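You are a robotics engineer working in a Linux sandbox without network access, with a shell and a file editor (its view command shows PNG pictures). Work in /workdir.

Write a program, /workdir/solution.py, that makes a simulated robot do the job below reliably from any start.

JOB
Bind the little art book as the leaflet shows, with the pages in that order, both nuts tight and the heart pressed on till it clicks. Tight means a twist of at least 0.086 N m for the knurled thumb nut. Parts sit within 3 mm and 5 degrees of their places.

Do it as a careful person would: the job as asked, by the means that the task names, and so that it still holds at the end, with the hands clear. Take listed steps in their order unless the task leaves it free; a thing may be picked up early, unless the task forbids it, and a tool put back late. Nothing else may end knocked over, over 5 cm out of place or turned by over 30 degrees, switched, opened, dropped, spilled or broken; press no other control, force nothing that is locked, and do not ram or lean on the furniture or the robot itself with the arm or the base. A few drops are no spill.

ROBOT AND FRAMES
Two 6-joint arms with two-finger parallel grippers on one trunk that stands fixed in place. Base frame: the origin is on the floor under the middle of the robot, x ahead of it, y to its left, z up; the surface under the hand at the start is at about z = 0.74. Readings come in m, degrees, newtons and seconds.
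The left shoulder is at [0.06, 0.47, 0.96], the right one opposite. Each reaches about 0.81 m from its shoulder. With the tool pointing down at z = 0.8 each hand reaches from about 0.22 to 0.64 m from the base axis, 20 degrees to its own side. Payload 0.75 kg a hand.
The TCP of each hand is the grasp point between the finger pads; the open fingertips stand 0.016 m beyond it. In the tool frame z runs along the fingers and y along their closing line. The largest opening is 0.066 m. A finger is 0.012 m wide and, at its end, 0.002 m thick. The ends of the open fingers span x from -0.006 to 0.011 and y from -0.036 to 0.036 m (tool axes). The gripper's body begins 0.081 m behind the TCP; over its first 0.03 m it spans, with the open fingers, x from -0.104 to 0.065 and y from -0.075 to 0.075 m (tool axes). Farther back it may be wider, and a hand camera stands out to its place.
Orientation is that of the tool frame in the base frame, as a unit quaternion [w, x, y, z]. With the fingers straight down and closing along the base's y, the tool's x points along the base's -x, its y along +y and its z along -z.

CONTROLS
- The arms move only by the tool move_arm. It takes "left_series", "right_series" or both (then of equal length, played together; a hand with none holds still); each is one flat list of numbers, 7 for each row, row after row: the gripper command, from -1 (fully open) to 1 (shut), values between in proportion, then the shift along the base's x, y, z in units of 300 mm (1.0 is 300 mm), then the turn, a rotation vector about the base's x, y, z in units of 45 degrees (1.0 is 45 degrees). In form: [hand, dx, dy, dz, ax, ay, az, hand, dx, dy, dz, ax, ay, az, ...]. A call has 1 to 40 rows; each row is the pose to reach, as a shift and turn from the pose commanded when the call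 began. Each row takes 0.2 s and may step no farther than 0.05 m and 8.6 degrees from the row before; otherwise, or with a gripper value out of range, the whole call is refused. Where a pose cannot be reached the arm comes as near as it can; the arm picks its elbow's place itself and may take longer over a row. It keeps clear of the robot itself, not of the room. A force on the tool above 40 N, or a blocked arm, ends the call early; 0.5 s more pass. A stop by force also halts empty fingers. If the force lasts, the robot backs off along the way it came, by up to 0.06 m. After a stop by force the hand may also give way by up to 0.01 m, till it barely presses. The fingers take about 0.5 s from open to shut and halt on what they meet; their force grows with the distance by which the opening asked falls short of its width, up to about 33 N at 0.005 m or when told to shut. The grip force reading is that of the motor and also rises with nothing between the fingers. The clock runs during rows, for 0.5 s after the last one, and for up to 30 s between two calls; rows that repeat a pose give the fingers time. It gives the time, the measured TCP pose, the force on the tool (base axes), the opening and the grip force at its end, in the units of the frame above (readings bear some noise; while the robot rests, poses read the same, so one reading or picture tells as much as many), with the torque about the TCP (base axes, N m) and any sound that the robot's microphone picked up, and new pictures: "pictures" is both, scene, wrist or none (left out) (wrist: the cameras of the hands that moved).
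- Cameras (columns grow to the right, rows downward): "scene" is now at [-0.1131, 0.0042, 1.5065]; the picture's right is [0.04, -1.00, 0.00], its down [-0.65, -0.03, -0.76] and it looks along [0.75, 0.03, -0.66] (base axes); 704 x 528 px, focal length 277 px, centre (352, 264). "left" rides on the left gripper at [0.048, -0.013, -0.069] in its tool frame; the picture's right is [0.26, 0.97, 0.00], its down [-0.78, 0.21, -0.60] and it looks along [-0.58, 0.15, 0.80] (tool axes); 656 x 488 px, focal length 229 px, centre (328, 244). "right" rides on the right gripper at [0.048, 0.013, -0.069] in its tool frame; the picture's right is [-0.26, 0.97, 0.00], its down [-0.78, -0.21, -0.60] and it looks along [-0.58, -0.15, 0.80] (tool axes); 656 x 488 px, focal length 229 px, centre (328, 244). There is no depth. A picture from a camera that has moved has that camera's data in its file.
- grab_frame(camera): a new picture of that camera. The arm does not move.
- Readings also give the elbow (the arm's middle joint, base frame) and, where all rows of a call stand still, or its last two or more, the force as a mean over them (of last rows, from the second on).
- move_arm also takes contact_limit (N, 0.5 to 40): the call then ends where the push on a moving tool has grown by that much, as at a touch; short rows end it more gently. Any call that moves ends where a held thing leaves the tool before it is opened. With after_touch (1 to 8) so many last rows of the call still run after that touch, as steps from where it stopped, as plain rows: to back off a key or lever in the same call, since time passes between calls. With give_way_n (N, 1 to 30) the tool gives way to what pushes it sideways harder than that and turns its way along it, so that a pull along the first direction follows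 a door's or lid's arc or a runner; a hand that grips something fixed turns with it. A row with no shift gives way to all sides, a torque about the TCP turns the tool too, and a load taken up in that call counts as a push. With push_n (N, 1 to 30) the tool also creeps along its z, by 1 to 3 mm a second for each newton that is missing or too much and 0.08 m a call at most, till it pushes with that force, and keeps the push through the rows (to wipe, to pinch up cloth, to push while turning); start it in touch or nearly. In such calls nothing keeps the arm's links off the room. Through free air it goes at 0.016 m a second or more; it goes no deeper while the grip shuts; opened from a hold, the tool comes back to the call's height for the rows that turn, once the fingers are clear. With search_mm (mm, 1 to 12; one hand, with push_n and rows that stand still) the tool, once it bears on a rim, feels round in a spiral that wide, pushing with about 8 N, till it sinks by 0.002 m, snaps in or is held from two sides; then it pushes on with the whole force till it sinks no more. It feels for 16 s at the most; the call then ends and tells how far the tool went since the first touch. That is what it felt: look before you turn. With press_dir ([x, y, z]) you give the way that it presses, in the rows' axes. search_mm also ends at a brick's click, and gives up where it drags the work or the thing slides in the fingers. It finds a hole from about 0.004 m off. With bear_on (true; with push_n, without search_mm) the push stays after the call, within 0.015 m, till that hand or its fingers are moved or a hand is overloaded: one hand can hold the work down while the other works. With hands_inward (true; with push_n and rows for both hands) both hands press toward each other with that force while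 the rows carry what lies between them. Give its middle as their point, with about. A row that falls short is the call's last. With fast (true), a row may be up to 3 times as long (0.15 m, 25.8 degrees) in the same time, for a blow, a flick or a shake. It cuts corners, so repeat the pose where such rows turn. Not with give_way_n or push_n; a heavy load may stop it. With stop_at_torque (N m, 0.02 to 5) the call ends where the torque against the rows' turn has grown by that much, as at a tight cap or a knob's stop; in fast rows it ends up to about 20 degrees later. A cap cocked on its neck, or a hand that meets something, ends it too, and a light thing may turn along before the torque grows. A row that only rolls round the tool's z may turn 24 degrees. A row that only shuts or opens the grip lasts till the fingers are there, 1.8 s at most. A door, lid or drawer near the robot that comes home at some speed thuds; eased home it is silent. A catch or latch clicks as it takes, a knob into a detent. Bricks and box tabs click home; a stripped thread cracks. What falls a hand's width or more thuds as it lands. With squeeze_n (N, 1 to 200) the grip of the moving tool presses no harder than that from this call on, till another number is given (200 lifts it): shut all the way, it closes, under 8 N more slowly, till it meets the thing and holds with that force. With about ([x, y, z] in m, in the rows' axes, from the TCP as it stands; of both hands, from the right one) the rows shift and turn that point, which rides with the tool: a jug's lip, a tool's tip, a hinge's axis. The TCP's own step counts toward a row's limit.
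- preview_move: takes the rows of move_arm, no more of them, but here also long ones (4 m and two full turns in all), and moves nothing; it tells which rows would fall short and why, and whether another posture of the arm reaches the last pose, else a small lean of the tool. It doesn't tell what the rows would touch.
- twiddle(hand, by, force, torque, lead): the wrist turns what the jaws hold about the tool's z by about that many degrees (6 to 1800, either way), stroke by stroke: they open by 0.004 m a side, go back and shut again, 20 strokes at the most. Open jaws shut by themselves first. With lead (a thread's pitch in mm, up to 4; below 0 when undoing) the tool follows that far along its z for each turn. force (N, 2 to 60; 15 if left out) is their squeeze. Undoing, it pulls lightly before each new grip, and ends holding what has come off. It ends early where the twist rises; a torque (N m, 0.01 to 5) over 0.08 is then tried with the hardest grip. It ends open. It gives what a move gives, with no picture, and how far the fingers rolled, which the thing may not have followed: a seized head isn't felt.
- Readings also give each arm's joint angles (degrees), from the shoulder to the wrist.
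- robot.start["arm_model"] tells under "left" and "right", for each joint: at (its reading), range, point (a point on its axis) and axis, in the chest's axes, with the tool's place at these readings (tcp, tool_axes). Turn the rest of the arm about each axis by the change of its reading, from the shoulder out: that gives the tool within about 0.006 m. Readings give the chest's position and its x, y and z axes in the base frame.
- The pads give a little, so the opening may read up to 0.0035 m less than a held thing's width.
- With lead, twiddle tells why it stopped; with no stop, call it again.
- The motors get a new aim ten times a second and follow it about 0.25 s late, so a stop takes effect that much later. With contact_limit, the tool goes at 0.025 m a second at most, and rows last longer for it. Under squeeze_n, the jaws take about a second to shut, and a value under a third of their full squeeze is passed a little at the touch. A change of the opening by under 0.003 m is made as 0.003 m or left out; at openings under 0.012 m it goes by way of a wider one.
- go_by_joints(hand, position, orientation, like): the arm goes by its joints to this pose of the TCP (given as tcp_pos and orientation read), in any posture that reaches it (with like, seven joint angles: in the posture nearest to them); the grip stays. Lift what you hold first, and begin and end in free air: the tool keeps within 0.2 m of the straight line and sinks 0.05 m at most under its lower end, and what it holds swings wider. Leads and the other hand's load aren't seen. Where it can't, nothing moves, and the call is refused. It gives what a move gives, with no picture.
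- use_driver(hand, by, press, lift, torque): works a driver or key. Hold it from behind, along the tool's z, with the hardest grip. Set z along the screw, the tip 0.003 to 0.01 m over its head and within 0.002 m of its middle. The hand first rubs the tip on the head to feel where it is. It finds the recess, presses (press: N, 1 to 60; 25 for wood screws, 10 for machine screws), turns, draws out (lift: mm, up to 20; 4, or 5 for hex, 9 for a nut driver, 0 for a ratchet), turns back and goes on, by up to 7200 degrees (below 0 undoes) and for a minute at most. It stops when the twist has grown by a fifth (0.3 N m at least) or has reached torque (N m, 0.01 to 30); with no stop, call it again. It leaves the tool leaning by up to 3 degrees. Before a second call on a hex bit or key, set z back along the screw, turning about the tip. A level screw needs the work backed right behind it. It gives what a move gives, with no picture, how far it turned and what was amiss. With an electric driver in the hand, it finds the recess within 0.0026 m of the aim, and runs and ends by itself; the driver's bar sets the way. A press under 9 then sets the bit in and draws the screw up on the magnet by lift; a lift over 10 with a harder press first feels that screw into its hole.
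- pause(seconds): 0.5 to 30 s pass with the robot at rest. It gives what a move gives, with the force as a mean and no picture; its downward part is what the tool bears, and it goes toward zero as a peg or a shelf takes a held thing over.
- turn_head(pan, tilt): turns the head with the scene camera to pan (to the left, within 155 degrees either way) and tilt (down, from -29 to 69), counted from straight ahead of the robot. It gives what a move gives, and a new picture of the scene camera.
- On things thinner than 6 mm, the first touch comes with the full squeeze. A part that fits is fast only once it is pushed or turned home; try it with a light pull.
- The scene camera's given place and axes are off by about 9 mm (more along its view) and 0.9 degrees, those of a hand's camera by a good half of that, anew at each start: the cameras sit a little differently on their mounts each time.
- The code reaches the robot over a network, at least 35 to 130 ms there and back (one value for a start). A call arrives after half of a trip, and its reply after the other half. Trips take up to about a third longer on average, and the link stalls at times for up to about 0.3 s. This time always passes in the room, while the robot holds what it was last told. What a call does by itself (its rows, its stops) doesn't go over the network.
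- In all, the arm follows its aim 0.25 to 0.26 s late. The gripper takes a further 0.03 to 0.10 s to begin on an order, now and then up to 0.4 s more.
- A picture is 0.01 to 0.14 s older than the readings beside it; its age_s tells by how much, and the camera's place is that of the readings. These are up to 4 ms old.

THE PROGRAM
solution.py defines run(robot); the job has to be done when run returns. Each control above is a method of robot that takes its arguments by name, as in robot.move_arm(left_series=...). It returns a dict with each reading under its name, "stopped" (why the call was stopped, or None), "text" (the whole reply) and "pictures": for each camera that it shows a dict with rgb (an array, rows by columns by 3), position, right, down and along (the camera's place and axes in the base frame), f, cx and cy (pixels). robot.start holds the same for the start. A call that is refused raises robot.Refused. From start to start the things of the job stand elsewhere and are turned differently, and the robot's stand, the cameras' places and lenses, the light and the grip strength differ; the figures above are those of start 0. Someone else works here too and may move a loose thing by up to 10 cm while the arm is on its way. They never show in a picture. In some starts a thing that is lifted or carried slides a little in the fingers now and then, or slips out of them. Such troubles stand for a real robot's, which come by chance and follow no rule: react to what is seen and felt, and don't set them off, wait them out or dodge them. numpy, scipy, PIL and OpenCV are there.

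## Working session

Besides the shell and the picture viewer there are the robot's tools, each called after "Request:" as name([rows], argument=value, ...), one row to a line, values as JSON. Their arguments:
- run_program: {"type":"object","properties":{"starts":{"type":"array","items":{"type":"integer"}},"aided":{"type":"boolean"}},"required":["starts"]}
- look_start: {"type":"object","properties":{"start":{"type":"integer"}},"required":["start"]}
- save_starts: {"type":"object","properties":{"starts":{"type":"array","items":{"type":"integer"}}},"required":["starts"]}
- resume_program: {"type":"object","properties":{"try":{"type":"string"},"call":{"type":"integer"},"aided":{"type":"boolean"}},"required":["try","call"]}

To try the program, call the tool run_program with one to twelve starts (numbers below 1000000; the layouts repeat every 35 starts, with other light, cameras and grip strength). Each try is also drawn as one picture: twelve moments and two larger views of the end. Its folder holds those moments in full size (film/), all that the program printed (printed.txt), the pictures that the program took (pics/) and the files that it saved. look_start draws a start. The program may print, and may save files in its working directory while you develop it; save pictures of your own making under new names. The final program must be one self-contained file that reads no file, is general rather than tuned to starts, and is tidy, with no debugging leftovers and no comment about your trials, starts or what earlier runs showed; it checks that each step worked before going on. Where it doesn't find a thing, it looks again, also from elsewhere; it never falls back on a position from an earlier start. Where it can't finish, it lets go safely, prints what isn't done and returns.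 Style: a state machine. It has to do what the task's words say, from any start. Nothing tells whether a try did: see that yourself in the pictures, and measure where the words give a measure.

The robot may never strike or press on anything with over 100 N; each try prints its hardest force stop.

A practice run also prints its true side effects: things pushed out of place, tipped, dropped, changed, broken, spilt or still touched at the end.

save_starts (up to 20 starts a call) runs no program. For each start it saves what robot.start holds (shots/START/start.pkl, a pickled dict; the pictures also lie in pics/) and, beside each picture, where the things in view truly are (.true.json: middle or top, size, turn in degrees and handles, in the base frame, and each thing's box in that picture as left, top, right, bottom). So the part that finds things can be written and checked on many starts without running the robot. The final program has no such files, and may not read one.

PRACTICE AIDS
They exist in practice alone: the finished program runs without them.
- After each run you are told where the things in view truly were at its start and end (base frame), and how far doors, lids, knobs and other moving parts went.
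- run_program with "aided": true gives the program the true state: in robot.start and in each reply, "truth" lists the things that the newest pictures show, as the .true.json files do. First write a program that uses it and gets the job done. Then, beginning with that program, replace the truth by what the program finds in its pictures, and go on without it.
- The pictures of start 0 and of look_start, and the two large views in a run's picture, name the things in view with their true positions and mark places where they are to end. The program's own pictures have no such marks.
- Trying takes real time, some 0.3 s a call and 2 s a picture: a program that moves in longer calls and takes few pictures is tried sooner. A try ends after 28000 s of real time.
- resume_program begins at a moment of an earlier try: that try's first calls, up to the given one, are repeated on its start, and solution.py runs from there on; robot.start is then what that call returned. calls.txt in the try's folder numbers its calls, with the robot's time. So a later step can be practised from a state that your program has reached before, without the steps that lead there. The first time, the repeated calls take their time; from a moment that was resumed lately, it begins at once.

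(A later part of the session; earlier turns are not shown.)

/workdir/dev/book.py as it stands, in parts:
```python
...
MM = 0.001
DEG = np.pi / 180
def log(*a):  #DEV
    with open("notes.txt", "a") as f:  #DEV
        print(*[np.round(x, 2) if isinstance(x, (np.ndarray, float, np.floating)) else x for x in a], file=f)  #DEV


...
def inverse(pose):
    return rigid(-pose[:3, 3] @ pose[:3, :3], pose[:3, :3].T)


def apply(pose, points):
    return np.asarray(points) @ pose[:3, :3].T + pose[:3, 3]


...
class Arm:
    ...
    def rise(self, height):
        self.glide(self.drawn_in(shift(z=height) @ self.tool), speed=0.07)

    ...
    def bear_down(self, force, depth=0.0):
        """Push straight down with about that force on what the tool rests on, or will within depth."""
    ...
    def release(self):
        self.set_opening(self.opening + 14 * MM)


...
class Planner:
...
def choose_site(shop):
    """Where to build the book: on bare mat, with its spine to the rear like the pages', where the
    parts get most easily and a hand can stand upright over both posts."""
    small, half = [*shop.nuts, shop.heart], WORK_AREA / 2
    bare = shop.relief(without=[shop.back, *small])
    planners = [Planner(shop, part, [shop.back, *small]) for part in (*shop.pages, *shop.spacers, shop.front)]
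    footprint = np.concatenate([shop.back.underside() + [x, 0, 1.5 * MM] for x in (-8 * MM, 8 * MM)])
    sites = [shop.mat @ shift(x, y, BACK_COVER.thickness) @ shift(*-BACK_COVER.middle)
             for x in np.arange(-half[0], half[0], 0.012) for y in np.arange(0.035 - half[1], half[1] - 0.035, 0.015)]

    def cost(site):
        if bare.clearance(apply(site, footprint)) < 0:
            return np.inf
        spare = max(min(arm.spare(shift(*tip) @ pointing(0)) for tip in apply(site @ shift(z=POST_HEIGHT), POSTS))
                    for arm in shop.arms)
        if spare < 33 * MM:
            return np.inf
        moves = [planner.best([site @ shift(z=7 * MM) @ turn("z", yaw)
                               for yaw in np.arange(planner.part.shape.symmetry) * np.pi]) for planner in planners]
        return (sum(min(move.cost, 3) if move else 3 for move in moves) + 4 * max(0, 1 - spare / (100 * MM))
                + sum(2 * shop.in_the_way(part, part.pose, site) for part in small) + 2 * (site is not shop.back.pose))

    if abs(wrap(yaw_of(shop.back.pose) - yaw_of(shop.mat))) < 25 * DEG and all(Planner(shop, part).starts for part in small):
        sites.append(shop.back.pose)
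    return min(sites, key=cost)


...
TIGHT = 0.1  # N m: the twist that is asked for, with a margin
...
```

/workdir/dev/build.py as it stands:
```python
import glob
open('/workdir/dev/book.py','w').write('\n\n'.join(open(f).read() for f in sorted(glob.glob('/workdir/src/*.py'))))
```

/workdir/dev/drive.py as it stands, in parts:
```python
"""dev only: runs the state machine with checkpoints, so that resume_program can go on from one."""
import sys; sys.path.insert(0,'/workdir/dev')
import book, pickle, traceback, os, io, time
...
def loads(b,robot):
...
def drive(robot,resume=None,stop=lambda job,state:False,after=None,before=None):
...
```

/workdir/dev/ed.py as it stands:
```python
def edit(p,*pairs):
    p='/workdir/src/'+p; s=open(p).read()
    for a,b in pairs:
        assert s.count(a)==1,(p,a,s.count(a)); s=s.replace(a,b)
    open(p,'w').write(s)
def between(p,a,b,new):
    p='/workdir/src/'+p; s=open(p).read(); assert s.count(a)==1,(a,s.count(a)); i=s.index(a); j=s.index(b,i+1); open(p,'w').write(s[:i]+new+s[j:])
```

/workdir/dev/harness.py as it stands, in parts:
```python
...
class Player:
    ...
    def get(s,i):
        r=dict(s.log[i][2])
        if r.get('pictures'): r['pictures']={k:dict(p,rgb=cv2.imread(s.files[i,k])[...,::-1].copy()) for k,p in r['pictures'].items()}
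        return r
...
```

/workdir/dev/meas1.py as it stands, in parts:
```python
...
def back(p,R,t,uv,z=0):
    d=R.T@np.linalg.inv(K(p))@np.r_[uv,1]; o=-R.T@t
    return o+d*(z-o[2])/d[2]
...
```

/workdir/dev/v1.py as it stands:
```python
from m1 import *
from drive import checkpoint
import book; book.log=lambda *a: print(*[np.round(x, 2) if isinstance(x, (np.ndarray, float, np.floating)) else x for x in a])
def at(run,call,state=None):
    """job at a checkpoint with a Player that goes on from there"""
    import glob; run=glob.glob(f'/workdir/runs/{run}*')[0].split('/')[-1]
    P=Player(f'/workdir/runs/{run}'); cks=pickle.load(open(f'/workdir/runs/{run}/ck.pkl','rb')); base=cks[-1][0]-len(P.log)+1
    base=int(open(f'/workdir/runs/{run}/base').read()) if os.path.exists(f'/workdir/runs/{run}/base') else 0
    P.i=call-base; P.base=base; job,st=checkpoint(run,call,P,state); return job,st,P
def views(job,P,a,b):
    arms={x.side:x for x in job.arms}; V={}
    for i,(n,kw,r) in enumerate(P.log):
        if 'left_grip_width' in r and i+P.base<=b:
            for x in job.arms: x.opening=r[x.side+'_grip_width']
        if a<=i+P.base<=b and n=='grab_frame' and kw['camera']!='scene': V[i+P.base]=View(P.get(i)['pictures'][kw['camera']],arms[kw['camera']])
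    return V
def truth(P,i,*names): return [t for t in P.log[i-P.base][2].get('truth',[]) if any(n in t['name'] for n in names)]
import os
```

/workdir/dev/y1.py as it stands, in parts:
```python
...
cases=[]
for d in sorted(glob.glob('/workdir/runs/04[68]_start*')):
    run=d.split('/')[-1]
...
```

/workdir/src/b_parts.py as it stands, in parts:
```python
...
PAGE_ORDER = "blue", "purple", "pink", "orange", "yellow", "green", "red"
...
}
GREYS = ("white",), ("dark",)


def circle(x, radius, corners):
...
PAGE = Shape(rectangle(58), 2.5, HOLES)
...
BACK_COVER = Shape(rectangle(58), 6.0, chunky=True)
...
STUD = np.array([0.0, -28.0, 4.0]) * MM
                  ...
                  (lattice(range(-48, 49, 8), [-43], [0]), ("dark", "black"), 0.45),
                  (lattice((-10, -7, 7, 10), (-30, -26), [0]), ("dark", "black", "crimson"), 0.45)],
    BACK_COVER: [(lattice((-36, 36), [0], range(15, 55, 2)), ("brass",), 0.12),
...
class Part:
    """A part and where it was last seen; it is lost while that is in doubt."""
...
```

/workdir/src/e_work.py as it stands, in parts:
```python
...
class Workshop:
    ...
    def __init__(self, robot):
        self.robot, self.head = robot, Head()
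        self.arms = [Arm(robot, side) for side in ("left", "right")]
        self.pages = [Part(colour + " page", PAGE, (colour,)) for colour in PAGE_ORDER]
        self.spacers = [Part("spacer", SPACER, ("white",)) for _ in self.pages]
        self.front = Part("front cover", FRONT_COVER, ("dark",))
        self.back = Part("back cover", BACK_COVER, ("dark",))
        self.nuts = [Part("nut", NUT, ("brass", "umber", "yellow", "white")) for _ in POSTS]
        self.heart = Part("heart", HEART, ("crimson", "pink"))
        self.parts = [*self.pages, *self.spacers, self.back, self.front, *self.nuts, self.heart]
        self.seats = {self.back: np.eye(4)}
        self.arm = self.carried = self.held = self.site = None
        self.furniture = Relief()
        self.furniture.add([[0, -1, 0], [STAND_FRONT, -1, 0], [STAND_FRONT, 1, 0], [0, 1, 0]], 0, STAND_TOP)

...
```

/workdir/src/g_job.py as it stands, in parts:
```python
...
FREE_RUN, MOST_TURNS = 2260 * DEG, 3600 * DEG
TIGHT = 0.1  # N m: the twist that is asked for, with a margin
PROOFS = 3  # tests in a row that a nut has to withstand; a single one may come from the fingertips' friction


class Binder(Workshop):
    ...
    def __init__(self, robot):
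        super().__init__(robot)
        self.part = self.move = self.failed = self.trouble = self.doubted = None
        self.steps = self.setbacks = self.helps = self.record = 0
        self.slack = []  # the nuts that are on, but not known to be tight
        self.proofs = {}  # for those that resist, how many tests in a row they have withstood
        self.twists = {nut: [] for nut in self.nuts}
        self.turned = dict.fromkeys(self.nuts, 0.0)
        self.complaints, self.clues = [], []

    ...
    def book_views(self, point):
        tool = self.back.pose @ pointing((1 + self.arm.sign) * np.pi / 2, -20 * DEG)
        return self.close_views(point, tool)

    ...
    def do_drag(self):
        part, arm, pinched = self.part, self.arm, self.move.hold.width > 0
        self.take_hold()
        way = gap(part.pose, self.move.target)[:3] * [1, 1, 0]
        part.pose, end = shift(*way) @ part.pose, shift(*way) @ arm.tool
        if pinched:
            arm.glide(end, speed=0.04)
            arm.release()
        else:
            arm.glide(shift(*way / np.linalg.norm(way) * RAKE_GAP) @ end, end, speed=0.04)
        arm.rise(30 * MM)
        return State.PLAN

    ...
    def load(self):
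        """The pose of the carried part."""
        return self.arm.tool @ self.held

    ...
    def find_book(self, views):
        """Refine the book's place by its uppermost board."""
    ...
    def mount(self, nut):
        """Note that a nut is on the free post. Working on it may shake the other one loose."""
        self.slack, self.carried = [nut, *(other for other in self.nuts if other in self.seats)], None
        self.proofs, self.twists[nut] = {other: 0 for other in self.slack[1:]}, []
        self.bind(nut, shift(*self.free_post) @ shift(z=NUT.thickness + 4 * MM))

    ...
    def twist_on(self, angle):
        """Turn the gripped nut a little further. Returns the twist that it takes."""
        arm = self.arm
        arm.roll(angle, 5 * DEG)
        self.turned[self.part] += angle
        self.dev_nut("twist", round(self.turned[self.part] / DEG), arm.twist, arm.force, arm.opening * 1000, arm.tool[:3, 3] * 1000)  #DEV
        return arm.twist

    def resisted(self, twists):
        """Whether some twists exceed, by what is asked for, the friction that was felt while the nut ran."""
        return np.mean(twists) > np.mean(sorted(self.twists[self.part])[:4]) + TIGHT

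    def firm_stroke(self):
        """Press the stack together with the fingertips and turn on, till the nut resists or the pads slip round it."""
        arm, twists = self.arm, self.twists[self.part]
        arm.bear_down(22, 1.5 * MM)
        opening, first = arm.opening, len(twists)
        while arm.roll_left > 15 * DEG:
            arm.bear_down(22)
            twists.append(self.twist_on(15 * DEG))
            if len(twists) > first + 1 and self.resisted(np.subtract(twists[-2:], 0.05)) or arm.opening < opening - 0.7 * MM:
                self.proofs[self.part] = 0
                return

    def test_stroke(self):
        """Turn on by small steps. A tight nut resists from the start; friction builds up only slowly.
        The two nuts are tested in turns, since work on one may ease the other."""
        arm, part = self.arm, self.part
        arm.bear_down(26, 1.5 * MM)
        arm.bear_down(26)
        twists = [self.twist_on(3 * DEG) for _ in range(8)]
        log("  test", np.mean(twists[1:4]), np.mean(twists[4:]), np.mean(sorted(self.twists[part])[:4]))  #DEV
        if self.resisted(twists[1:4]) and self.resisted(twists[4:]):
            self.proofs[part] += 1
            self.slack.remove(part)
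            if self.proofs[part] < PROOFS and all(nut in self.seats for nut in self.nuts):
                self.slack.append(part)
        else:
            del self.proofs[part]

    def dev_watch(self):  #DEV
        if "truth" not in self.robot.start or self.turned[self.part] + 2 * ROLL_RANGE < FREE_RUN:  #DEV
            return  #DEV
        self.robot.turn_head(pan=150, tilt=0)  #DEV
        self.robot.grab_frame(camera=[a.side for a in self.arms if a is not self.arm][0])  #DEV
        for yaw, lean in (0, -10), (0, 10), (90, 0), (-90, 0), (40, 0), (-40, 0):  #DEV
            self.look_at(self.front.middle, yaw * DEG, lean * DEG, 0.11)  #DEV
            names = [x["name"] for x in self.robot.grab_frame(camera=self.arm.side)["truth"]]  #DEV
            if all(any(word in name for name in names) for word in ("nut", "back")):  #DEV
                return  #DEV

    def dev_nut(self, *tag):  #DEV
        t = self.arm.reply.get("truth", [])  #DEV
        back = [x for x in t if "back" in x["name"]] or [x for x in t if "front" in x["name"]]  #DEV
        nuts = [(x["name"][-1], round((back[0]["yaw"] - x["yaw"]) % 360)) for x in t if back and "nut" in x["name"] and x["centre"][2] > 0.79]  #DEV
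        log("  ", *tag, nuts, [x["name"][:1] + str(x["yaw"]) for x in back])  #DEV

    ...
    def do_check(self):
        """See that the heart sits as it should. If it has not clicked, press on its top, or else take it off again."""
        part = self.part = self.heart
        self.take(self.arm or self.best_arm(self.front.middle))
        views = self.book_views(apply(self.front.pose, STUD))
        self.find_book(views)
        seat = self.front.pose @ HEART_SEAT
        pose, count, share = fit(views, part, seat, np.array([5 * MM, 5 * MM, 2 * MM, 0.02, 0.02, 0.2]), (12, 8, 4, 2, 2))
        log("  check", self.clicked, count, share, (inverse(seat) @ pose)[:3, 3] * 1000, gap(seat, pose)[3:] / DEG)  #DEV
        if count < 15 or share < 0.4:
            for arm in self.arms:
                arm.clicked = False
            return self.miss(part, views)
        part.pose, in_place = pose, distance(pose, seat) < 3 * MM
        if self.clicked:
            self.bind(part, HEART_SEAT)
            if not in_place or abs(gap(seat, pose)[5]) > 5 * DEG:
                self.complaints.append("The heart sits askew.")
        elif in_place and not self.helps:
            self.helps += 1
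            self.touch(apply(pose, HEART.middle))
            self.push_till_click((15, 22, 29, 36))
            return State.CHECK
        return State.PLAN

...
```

```bash
cd /workdir/dev; python3 - <<'E'
import sys; sys.path.insert(0,'/workdir/dev')
from ed import *
edit('e_work.py',('Part(colour + " page", PAGE, (colour,)) for colour in PAGE_ORDER]','Part(colour + " page", PAGE, SHADES.get(colour, (colour,))) for colour in PAGE_ORDER]'))
edit('b_parts.py',('GREYS = ("white",), ("dark",)\n','GREYS = ("white",), ("dark",)\nSHADES = {"yellow": ("yellow", "brass")}\n'),
 ('("dark", "black", "crimson"), 0.45)]','("dark", "black", "crimson", "pink"), 0.45)]'))
edit('g_job.py',
('''TIGHT = 0.1  # N m: the twist that is asked for, with a margin
PROOFS = 3  # tests in a row that a nut has to withstand; a single one may come from the fingertips' friction
''','''TIGHT = 0.14  # N m: the twist that is asked for, with a margin for the fingertips' friction on the cover
PROOFS = 3  # tests that a nut has to withstand, and one more for each in which it gives
'''),
('''        self.proofs = {}  # for those that resist, how many tests in a row they have withstood
''','''        self.proofs = {}  # for those that resist, how many tests they have withstood
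'''),
('''        self.proofs, self.twists[nut] = {other: 0 for other in self.slack[1:]}, []
''','''        self.proofs, self.twists[nut] = {other: PROOFS - 1 for other in self.slack[1:]}, []
'''),
('''        arm.release()
        arm.bear_down(0)
        self.dev_nut("released")  #DEV
        arm.rise(30 * MM)
''','''        arm.release()
        arm.rise(30 * MM)
        self.dev_nut("released")  #DEV
'''),
('''self.resisted(np.subtract(twists[-2:], 0.05)) or''','''self.resisted(twists[-2:]) or'''),
('''        views = self.book_views(apply(self.front.pose, STUD))
        self.find_book(views)
''','''        views = self.book_views(apply(self.front.pose, STUD))
        with contextlib.suppress(Setback):
            self.find_book(views)
'''))
between('g_job.py','    def test_stroke(self):','    def dev_watch(self):','''    def test_stroke(self):
        """Turn on by small steps, too few for the fingertips' friction to build up, till the nut resists."""
        arm, part = self.arm, self.part
        arm.bear_down(26, 1.5 * MM)
        arm.bear_down(26)
        twists = [self.twist_on(3 * DEG) for _ in range(6)]
        while len(twists) < 10 and not self.resisted(twists[-4:]):
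            twists.append(self.twist_on(3 * DEG))
        log("  test", np.mean(twists[1:4]), np.mean(twists[-4:]), np.mean(sorted(self.twists[part])[:4]))  #DEV
        self.proofs[part] += 1 if self.resisted(twists[-4:]) else -1
        if self.proofs[part] == PROOFS:
            self.slack.remove(part)
        elif self.proofs[part] < 0:
            del self.proofs[part]

''')
E
cat > y6.py <<'E'
from v1 import *
import glob, book, inspect
from drive import loads
book.log=lambda *a: None
src=inspect.getsource(book.choose_site).replace('return min(sites, key=cost)','return sites,[cost(s) for s in sites]'); exec(src,book.__dict__)
for d in sorted(glob.glob('/workdir/runs/04[68]_start*')):
    cks=pickle.load(open(d+'/ck.pkl','rb'))
    n,s,b=[c for c in cks if c[1]=='PLAN'][0]; job,st=loads(b,None)
    sites,costs=book.choose_site(job); ys=np.array([apply(inverse(job.mat)@s,BACK_COVER.middle)[1] for s in sites]); costs=np.array(costs)
    k=costs.argmin()
    print(d[-11:],'best y',round(ys[k]*1000),(apply(sites[k],BACK_COVER.middle)[:2]*1000).round(),sites[k] is job.back.pose,' '.join('%5.1f'%(costs[abs(ys-y)<.002].min()-costs[k]) for y in np.arange(.035-.152,.06,.015)))
E
python3 build.py; time python3 y6.py
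```

```text
/046_start0 best y -72 [451. 145.] False   0.7   1.1   1.6   0.0   0.4   inf   inf   inf   inf   inf   inf   inf
/046_start1 best y -117 [295.  71.] False   0.0   0.6   1.2   2.5   4.2   6.0   9.1  14.8  25.9  26.6  27.0  27.4
046_start12 best y -117 [304. -65.] False   0.0   0.2   0.8   1.4   2.2   3.7   inf   inf   inf   inf   inf   inf
046_start13 best y -117 [322.  49.] False   0.0   0.7   2.5   6.0   6.1   inf   inf   inf   inf   inf   inf   inf
046_start15 best y -102 [279. 106.] False   4.1   0.0   0.4   1.0   1.7   2.7   2.0   3.1   4.4   5.8  10.0  10.3
046_start18 best y -42 [385. 266.] False   1.4   0.8   2.3   0.1   0.0   0.0   0.0   0.0   2.0   0.5   1.0   1.5
/046_start2 best y -117 [306.  91.] False   0.0   1.0   2.2   5.4   6.8   8.3   9.9  15.5  16.0  16.5  17.0  17.5
/046_start3 best y -117 [324.  48.] False   0.0   0.7   2.2   5.5   9.2  13.0   inf   inf   inf   inf   inf   inf
/046_start4 best y -102 [332. 333.] False   0.0   0.0   0.0   0.0   0.0   0.0   0.0   0.0   0.0   0.0   0.0   0.0
/046_start5 best y -117 [300.  75.] False   0.0   1.0   0.2   1.7   3.1   4.7   6.4   9.3  17.9  18.3  18.8  19.6
/046_start6 best y -117 [352.  51.] False   0.0   2.6   6.4   9.8  20.3  20.7  21.2  19.9  22.1   inf   inf   inf
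/046_start8 best y -117 [339. 114.] False   0.0   3.6   9.2   9.1  11.1  11.1  11.1  11.4  11.8  12.3  12.8  13.3
048_start35 best y -72 [452. 143.] False   0.7   1.1   1.6   0.0   inf   inf   inf   inf   inf   inf   inf   inf
048_start38 best y -117 [323.  48.] False   0.0   0.7   2.1   5.3   9.0  12.8   inf   inf   inf   inf   inf   inf
048_start40 best y -117 [300.  75.] False   0.0   1.0   0.2   1.7   3.1   4.6   6.4   9.3  17.9  18.4  18.8  19.6
048_start41 best y -117 [352.  52.] False   0.0   1.6   6.3   9.8  20.0  20.4  20.8  19.5  21.7   inf   inf   inf
048_start42 best y -9 [377. 263.] True  18.7   2.8   2.3   2.0   1.8   1.7   1.7   1.7   1.7   3.7   3.7   3.7
048_start43 best y -117 [339. 115.] False   0.0   3.5   9.3   9.2  11.1  11.1  11.1  11.4  11.9  12.4  12.9  13.4
048_start44 best y -117 [310.  66.] False   0.0   0.5   1.1   1.8   4.2   7.5  10.8   inf   inf   inf   inf   inf
048_start46 best y -117 [273.  42.] False   0.0   0.2   0.5   0.8   1.2   1.9   6.1   6.7   9.8  13.1  23.5   infTraceback (most recent call last):
  File "/workdir/dev/y6.py", line 9, in <module>
    sites,costs=book.choose_site(job); ys=np.array([apply(inverse(job.mat)@s,BACK_COVER.middle)[1] for s in sites]); costs=np.array(costs)
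                ~~~~~~~~~~~~~~~~^^^^^
  File "<string>", line 25, in choose_site
  File "<string>", line 21, in cost
  File "<string>", line 21, in <genexpr>
  File "/workdir/dev/book.py", line 1064, in in_the_way
    local = apply(inverse(site) @ pose, part.underside()) - BACK_COVER.middle
                  ~~~~~~~~~~~~~~^~~~~~
ValueError: matmul: Input operand 1 does not have enough dimensions (has 0, gufunc core with signature (n?,k),(k,m?)->(n?,m?) requires 1)

real	1m31.735s
user	1m31.580s
sys	0m0.276s
```

```bash
cd /workdir
cat > solution.py <<'E'
import sys; sys.path.insert(0,'/workdir/dev')
from drive import *
def run(robot): drive(robot)
E
python3 dev/build.py; cp -r src old/src_051
```

```text
(no output)
```

Request:
run_program(starts=[71,72,74,75,76,78,79,82,83,84,87,88], aided=true)

```text
start 71: the program ran to its end; ended at 2537 s after 1964 calls; force stops 0; side effects: none; picture: runs/051_start71/film.png
truly, at the start (base frame, m): back cover middle [0.516, 0.11, 0.777], turned -170.0 degrees; painted page middle [0.404, 0.288, 0.756], turned -87.0 degrees; spacer strip middle [0.278, -0.21, 0.755], turned -89.0 degrees; painted page middle [0.3, 0.431, 0.756], turned -91.0 degrees; spacer strip middle [0.324, -0.209, 0.755], turned -89.0 degrees; painted page middle [0.412, -0.062, 0.756], turned -87.0 degrees; spacer strip middle [0.37, -0.208, 0.755], turned -89.0 degrees; painted page middle [0.5, 0.436, 0.756], turned -91.0 degrees; spacer strip middle [0.416, -0.207, 0.755], turned -89.0 degrees; painted page middle [0.312, -0.064, 0.756], turned -87.0 degrees; spacer strip middle [0.462, -0.206, 0.755], turned -89.0 degrees; painted page middle [0.304, 0.286, 0.756], turned -91.0 degrees; spacer strip middle [0.508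, -0.204, 0.755], turned -89.0 degrees; painted page middle [0.4, 0.433, 0.756], turned -87.0 degrees; spacer strip middle [0.554, -0.203, 0.755], turned -89.0 degrees; front cover middle [0.512, -0.059, 0.757], turned -89.0 degrees
truly, at the end (base frame, m): front cover middle [0.303, 0.063, 0.801], turned -109.0 degrees; knurled thumb nut middle [0.31, 0.022, 0.806], turned 109.0 degrees; knurled thumb nut middle [0.333, 0.09, 0.806], turned 57.0 degrees; resin heart middle [0.296, 0.065, 0.806], turned -109.0 degrees
The book is bound.

start 72: the program ran to its end; ended at 2337 s after 1607 calls; force stops 0; side effects: none; picture: runs/051_start72/film.png
truly, at the start (base frame, m): back cover middle [0.571, 0.17, 0.777], turned 24.0 degrees; painted page middle [0.447, 0.307, 0.756], turned -92.0 degrees; spacer strip middle [0.275, -0.177, 0.755], turned -94.0 degrees; painted page middle [0.357, 0.458, 0.756], turned -96.0 degrees; spacer strip middle [0.321, -0.181, 0.755], turned -94.0 degrees; painted page middle [0.422, -0.042, 0.756], turned -92.0 degrees; spacer strip middle [0.366, -0.184, 0.755], turned -94.0 degrees; painted page middle [0.556, 0.445, 0.756], turned -96.0 degrees; spacer strip middle [0.412, -0.187, 0.755], turned -94.0 degrees; painted page middle [0.323, -0.035, 0.756], turned -92.0 degrees; spacer strip middle [0.458, -0.19, 0.755], turned -94.0 degrees; painted page middle [0.347, 0.314, 0.756], turned -96.0 degrees; spacer strip middle [0.504, -0.193, 0.755], turned -94.0 degrees; painted page middle [0.457, 0.451, 0.756], turned -92.0 degrees; spacer strip middle [0.55, -0.196, 0.755], turned -94.0 degrees; front cover middle [0.522, -0.049, 0.757], turned -94.0 degrees
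truly, at the end (base frame, m): front cover middle [0.31, 0.074, 0.801], turned -112.0 degrees; knurled thumb nut middle [0.341, 0.099, 0.806], turned -69.0 degrees; knurled thumb nut middle [0.315, 0.032, 0.806], turned -103.0 degrees; resin heart middle [0.303, 0.077, 0.806], turned -112.0 degrees
The book is bound.

start 74: the program ran to its end; ended at 2700 s after 1871 calls; force stops 0; side effects: none; picture: runs/051_start74/film.png
truly, at the start (base frame, m): back cover middle [0.339, 0.349, 0.777], turned -169.0 degrees; painted page middle [0.426, 0.465, 0.756], turned -88.0 degrees; spacer strip middle [0.291, -0.031, 0.755], turned -90.0 degrees; painted page middle [0.325, 0.61, 0.756], turned -92.0 degrees; spacer strip middle [0.337, -0.03, 0.755], turned -90.0 degrees; painted page middle [0.428, 0.115, 0.756], turned -88.0 degrees; spacer strip middle [0.383, -0.03, 0.755], turned -90.0 degrees; painted page middle [0.525, 0.611, 0.756], turned -92.0 degrees; spacer strip middle [0.429, -0.03, 0.755], turned -90.0 degrees; painted page middle [0.328, 0.115, 0.756], turned -88.0 degrees; spacer strip middle [0.475, -0.029, 0.755], turned -90.0 degrees; painted page middle [0.326, 0.465, 0.756], turned -92.0 degrees; spacer strip middle [0.521, -0.029, 0.755], turned -90.0 degrees; painted page middle [0.425, 0.61, 0.756], turned -88.0 degrees; spacer strip middle [0.567, -0.029, 0.755], turned -90.0 degrees; front cover middle [0.528, 0.116, 0.757], turned -90.0 degrees
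truly, at the end (base frame, m): front cover middle [0.294, 0.33, 0.801], turned -97.0 degrees; knurled thumb nut middle [0.309, 0.292, 0.807], turned -74.0 degrees; knurled thumb nut middle [0.318, 0.363, 0.805], turned 12.0 degrees; resin heart middle [0.286, 0.331, 0.806], turned -97.0 degrees; binding board middle [0.427, 0.29, 0.746], turned -90.0 degrees
The book is bound.

start 75: the program ran to its end; ended at 2126 s after 1504 calls; force stops 0; side effects: none; picture: runs/051_start75/film.png
truly, at the start (base frame, m): back cover middle [0.539, 0.111, 0.777], turned 144.0 degrees; painted page middle [0.43, 0.296, 0.756], turned -90.0 degrees; spacer strip middle [0.276, -0.195, 0.755], turned -92.0 degrees; painted page middle [0.335, 0.444, 0.756], turned -94.0 degrees; spacer strip middle [0.322, -0.196, 0.755], turned -92.0 degrees; painted page middle [0.419, -0.054, 0.756], turned -90.0 degrees; spacer strip middle [0.368, -0.198, 0.755], turned -92.0 degrees; painted page middle [0.535, 0.437, 0.756], turned -94.0 degrees; spacer strip middle [0.414, -0.199, 0.755], turned -92.0 degrees; painted page middle [0.319, -0.051, 0.756], turned -90.0 degrees; spacer strip middle [0.46, -0.201, 0.755], turned -92.0 degrees; painted page middle [0.33, 0.299, 0.756], turned -94.0 degrees; spacer strip middle [0.506, -0.202, 0.755], turned -92.0 degrees; painted page middle [0.435, 0.441, 0.756], turned -90.0 degrees; spacer strip middle [0.552, -0.204, 0.755], turned -92.0 degrees; front cover middle [0.519, -0.057, 0.757], turned -92.0 degrees
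truly, at the end (base frame, m): front cover middle [0.291, 0.081, 0.801], turned -115.0 degrees; knurled thumb nut middle [0.323, 0.105, 0.806], turned 34.0 degrees; knurled thumb nut middle [0.294, 0.039, 0.807], turned 162.0 degrees; resin heart middle [0.284, 0.084, 0.806], turned -115.0 degrees
The book is bound.

start 76: the program ran to its end; ended at 2225 s after 1482 calls; force stops 0; side effects: none; picture: runs/051_start76/film.png
truly, at the start (base frame, m): back cover middle [0.457, 0.141, 0.777], turned -101.0 degrees; painted page middle [0.464, 0.282, 0.756], turned -86.0 degrees; spacer strip middle [0.342, -0.217, 0.755], turned -88.0 degrees; painted page middle [0.36, 0.424, 0.756], turned -90.0 degrees; spacer strip middle [0.388, -0.216, 0.755], turned -88.0 degrees; painted page middle [0.475, -0.068, 0.756], turned -86.0 degrees; spacer strip middle [0.434, -0.214, 0.755], turned -88.0 degrees; painted page middle [0.56, 0.43, 0.756], turned -90.0 degrees; spacer strip middle [0.48, -0.213, 0.755], turned -88.0 degrees; painted page middle [0.375, -0.071, 0.756], turned -86.0 degrees; spacer strip middle [0.526, -0.212, 0.755], turned -88.0 degrees; painted page middle [0.364, 0.279, 0.756], turned -90.0 degrees; spacer strip middle [0.572, -0.21, 0.755], turned -88.0 degrees; painted page middle [0.46, 0.427, 0.756], turned -86.0 degrees; spacer strip middle [0.618, -0.209, 0.755], turned -88.0 degrees; front cover middle [0.575, -0.065, 0.757], turned -88.0 degrees
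truly, at the end (base frame, m): front cover middle [0.342, 0.035, 0.801], turned -109.0 degrees; knurled thumb nut middle [0.349, -0.007, 0.806], turned 105.0 degrees; knurled thumb nut middle [0.372, 0.062, 0.806], turned 7.0 degrees; resin heart middle [0.334, 0.037, 0.806], turned -109.0 degrees
The book is bound.

start 78: the program ran to its end; ended at 2313 s after 1582 calls; force stops 0; side effects: none; picture: runs/051_start78/film.png
truly, at the start (base frame, m): back cover middle [0.555, 0.109, 0.777], turned 158.0 degrees; painted page middle [0.466, 0.333, 0.756], turned -88.0 degrees; spacer strip middle [0.325, -0.161, 0.755], turned -90.0 degrees; painted page middle [0.367, 0.479, 0.756], turned -92.0 degrees; spacer strip middle [0.371, -0.162, 0.755], turned -90.0 degrees; painted page middle [0.464, -0.017, 0.756], turned -88.0 degrees; spacer strip middle [0.417, -0.162, 0.755], turned -90.0 degrees; painted page middle [0.567, 0.477, 0.756], turned -92.0 degrees; spacer strip middle [0.463, -0.162, 0.755], turned -90.0 degrees; painted page middle [0.364, -0.016, 0.756], turned -88.0 degrees; spacer strip middle [0.509, -0.163, 0.755], turned -90.0 degrees; painted page middle [0.366, 0.334, 0.756], turned -92.0 degrees; spacer strip middle [0.555, -0.163, 0.755], turned -90.0 degrees; painted page middle [0.467, 0.478, 0.756], turned -88.0 degrees; spacer strip middle [0.601, -0.163, 0.755], turned -90.0 degrees; front cover middle [0.564, -0.018, 0.757], turned -90.0 degrees
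truly, at the end (base frame, m): front cover middle [0.33, 0.134, 0.801], turned -122.0 degrees; knurled thumb nut middle [0.328, 0.092, 0.806], turned 124.0 degrees; knurled thumb nut middle [0.365, 0.154, 0.806], turned -175.0 degrees; resin heart middle [0.324, 0.138, 0.806], turned -122.0 degrees
The book is bound.

start 79: the program ran to its end; ended at 2536 s after 1827 calls; force stops 0; side effects: none; picture: runs/051_start79/film.png
truly, at the start (base frame, m): back cover middle [0.443, 0.082, 0.777], turned -146.0 degrees; painted page middle [0.434, 0.213, 0.756], turned -90.0 degrees; spacer strip middle [0.278, -0.276, 0.755], turned -92.0 degrees; painted page middle [0.339, 0.362, 0.756], turned -94.0 degrees; spacer strip middle [0.324, -0.278, 0.755], turned -92.0 degrees; painted page middle [0.421, -0.136, 0.756], turned -90.0 degrees; spacer strip middle [0.37, -0.28, 0.755], turned -92.0 degrees; painted page middle [0.539, 0.355, 0.756], turned -94.0 degrees; spacer strip middle [0.415, -0.281, 0.755], turned -92.0 degrees; painted page middle [0.321, -0.133, 0.756], turned -90.0 degrees; spacer strip middle [0.461, -0.283, 0.755], turned -92.0 degrees; painted page middle [0.334, 0.217, 0.756], turned -94.0 degrees; spacer strip middle [0.507, -0.285, 0.755], turned -92.0 degrees; painted page middle [0.439, 0.358, 0.756], turned -90.0 degrees; spacer strip middle [0.553, -0.286, 0.755], turned -92.0 degrees; front cover middle [0.521, -0.14, 0.757], turned -92.0 degrees
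truly, at the end (base frame, m): front cover middle [0.302, 0.081, 0.801], turned -129.0 degrees; knurled thumb nut middle [0.34, 0.096, 0.805], turned -160.0 degrees; knurled thumb nut middle [0.295, 0.04, 0.807], turned -122.0 degrees; resin heart middle [0.296, 0.086, 0.806], turned -129.0 degrees
The book is bound.

start 82: the program ran to its end; ended at 2422 s after 1625 calls; force stops 0; side effects: none; picture: runs/051_start82/film.png
truly, at the start (base frame, m): back cover middle [0.517, 0.032, 0.777], turned 78.0 degrees; painted page middle [0.42, 0.164, 0.756], turned -86.0 degrees; spacer strip middle [0.298, -0.335, 0.755], turned -88.0 degrees; painted page middle [0.316, 0.305, 0.756], turned -90.0 degrees; spacer strip middle [0.344, -0.334, 0.755], turned -88.0 degrees; painted page middle [0.431, -0.186, 0.756], turned -86.0 degrees; spacer strip middle [0.39, -0.333, 0.755], turned -88.0 degrees; painted page middle [0.516, 0.312, 0.756], turned -90.0 degrees; spacer strip middle [0.436, -0.331, 0.755], turned -88.0 degrees; painted page middle [0.331, -0.189, 0.756], turned -86.0 degrees; spacer strip middle [0.482, -0.33, 0.755], turned -88.0 degrees; painted page middle [0.32, 0.161, 0.756], turned -90.0 degrees; spacer strip middle [0.528, -0.328, 0.755], turned -88.0 degrees; painted page middle [0.416, 0.309, 0.756], turned -86.0 degrees; spacer strip middle [0.574, -0.327, 0.755], turned -88.0 degrees; front cover middle [0.531, -0.183, 0.757], turned -88.0 degrees
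truly, at the end (base frame, m): back cover middle [0.29, -0.102, 0.777], turned -109.0 degrees; painted page middle [0.29, -0.102, 0.755], turned -109.0 degrees; painted page middle [0.289, -0.102, 0.762], turned -109.0 degrees; painted page middle [0.289, -0.102, 0.768], turned -109.0 degrees; spacer strip middle [0.308, -0.108, 0.775], turned -109.0 degrees; painted page middle [0.29, -0.102, 0.774], turned -109.0 degrees; spacer strip middle [0.309, -0.109, 0.769], turned -109.0 degrees; spacer strip middle [0.309, -0.109, 0.763], turned -109.0 degrees; spacer strip middle [0.309, -0.109, 0.756], turned -109.0 degrees
The book is bound.

start 83: the program ran to its end; ended at 2413 s after 1604 calls; force stops 0; side effects: none; picture: runs/051_start83/film.png
truly, at the start (base frame, m): back cover middle [0.581, 0.149, 0.777], turned 28.0 degrees; painted page middle [0.428, 0.202, 0.756], turned -84.0 degrees; spacer strip middle [0.321, -0.301, 0.755], turned -86.0 degrees; painted page middle [0.319, 0.34, 0.756], turned -88.0 degrees; spacer strip middle [0.367, -0.298, 0.755], turned -86.0 degrees; painted page middle [0.45, -0.147, 0.756], turned -84.0 degrees; spacer strip middle [0.413, -0.295, 0.755], turned -86.0 degrees; painted page middle [0.518, 0.353, 0.756], turned -88.0 degrees; spacer strip middle [0.459, -0.292, 0.755], turned -86.0 degrees; painted page middle [0.35, -0.154, 0.756], turned -84.0 degrees; spacer strip middle [0.505, -0.289, 0.755], turned -86.0 degrees; painted page middle [0.328, 0.196, 0.756], turned -88.0 degrees; spacer strip middle [0.551, -0.286, 0.755], turned -86.0 degrees; painted page middle [0.418, 0.347, 0.756], turned -84.0 degrees; spacer strip middle [0.596, -0.283, 0.755], turned -86.0 degrees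; front cover middle [0.549, -0.141, 0.757], turned -86.0 degrees
truly, at the end (base frame, m): painted page middle [0.301, 0.048, 0.787], turned -99.0 degrees; front cover middle [0.301, 0.048, 0.801], turned -100.0 degrees; knurled thumb nut middle [0.315, 0.009, 0.807], turned -114.0 degrees; knurled thumb nut middle [0.326, 0.08, 0.806], turned -39.0 degrees
The book is bound.

start 84: the program ran to its end; ended at 2261 s after 1607 calls; force stops 0; side effects: none; picture: runs/051_start84/film.png
truly, at the start (base frame, m): back cover middle [0.446, 0.081, 0.777], turned 142.0 degrees; painted page middle [0.448, 0.263, 0.756], turned -88.0 degrees; spacer strip middle [0.308, -0.231, 0.755], turned -90.0 degrees; painted page middle [0.348, 0.408, 0.756], turned -92.0 degrees; spacer strip middle [0.354, -0.232, 0.755], turned -90.0 degrees; painted page middle [0.447, -0.087, 0.756], turned -88.0 degrees; spacer strip middle [0.4, -0.232, 0.755], turned -90.0 degrees; painted page middle [0.548, 0.408, 0.756], turned -92.0 degrees; spacer strip middle [0.446, -0.232, 0.755], turned -90.0 degrees; painted page middle [0.347, -0.087, 0.756], turned -88.0 degrees; spacer strip middle [0.492, -0.232, 0.755], turned -90.0 degrees; painted page middle [0.348, 0.263, 0.756], turned -92.0 degrees; spacer strip middle [0.538, -0.232, 0.755], turned -90.0 degrees; painted page middle [0.448, 0.408, 0.756], turned -88.0 degrees; spacer strip middle [0.584, -0.232, 0.755], turned -90.0 degrees; front cover middle [0.547, -0.087, 0.757], turned -90.0 degrees
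truly, at the end (base frame, m): front cover middle [0.31, 0.047, 0.801], turned -127.0 degrees; knurled thumb nut middle [0.347, 0.063, 0.806], turned 87.0 degrees; knurled thumb nut middle [0.304, 0.006, 0.806], turned 102.0 degrees; resin heart middle [0.304, 0.052, 0.806], turned -127.0 degrees
The book is bound.

start 87: the program ran to its end; ended at 3196 s after 2350 calls; force stops 0; side effects: none; picture: runs/051_start87/film.png
truly, at the start (base frame, m): back cover middle [0.569, 0.348, 0.777], turned -172.0 degrees; painted page middle [0.446, 0.414, 0.756], turned -89.0 degrees; spacer strip middle [0.299, -0.079, 0.755], turned -91.0 degrees; painted page middle [0.348, 0.56, 0.756], turned -93.0 degrees; spacer strip middle [0.345, -0.08, 0.755], turned -91.0 degrees; painted page middle [0.439, 0.064, 0.756], turned -89.0 degrees; spacer strip middle [0.391, -0.08, 0.755], turned -91.0 degrees; painted page middle [0.548, 0.557, 0.756], turned -93.0 degrees; spacer strip middle [0.437, -0.081, 0.755], turned -91.0 degrees; painted page middle [0.339, 0.066, 0.756], turned -89.0 degrees; spacer strip middle [0.483, -0.082, 0.755], turned -91.0 degrees; painted page middle [0.346, 0.416, 0.756], turned -93.0 degrees; spacer strip middle [0.529, -0.083, 0.755], turned -91.0 degrees; painted page middle [0.448, 0.559, 0.756], turned -89.0 degrees; spacer strip middle [0.575, -0.084, 0.755], turned -91.0 degrees; front cover middle [0.539, 0.062, 0.757], turned -91.0 degrees
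truly, at the end (base frame, m): front cover middle [0.329, 0.295, 0.801], turned -115.0 degrees; knurled thumb nut middle [0.332, 0.253, 0.807], turned -94.0 degrees; knurled thumb nut middle [0.362, 0.319, 0.805], turned -32.0 degrees; resin heart middle [0.276, 0.282, 0.751], turned -114.0 degrees; binding board middle [0.442, 0.24, 0.746], turned -91.0 degrees
No hand can take the heart where it lies. Not done: heart.

start 88: the program ran to its end; ended at 2294 s after 1687 calls; force stops 0; side effects: none; picture: runs/051_start88/film.png
truly, at the start (base frame, m): back cover middle [0.484, 0.208, 0.777], turned -150.0 degrees; painted page middle [0.422, 0.396, 0.756], turned -86.0 degrees; spacer strip middle [0.304, -0.105, 0.755], turned -88.0 degrees; painted page middle [0.316, 0.536, 0.756], turned -90.0 degrees; spacer strip middle [0.35, -0.103, 0.755], turned -88.0 degrees; painted page middle [0.436, 0.046, 0.756], turned -86.0 degrees; spacer strip middle [0.396, -0.101, 0.755], turned -88.0 degrees; painted page middle [0.516, 0.544, 0.756], turned -90.0 degrees; spacer strip middle [0.442, -0.099, 0.755], turned -88.0 degrees; painted page middle [0.336, 0.042, 0.756], turned -86.0 degrees; spacer strip middle [0.488, -0.097, 0.755], turned -88.0 degrees; painted page middle [0.322, 0.391, 0.756], turned -90.0 degrees; spacer strip middle [0.534, -0.095, 0.755], turned -88.0 degrees; painted page middle [0.416, 0.54, 0.756], turned -86.0 degrees; spacer strip middle [0.58, -0.093, 0.755], turned -88.0 degrees; front cover middle [0.536, 0.05, 0.757], turned -88.0 degrees
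truly, at the end (base frame, m): front cover middle [0.353, 0.27, 0.801], turned -100.0 degrees; knurled thumb nut middle [0.366, 0.23, 0.806], turned -9.0 degrees; knurled thumb nut middle [0.378, 0.301, 0.806], turned -64.0 degrees; resin heart middle [0.345, 0.272, 0.806], turned -101.0 degrees; binding board middle [0.429, 0.221, 0.746], turned -88.0 degrees
The book is bound.
```

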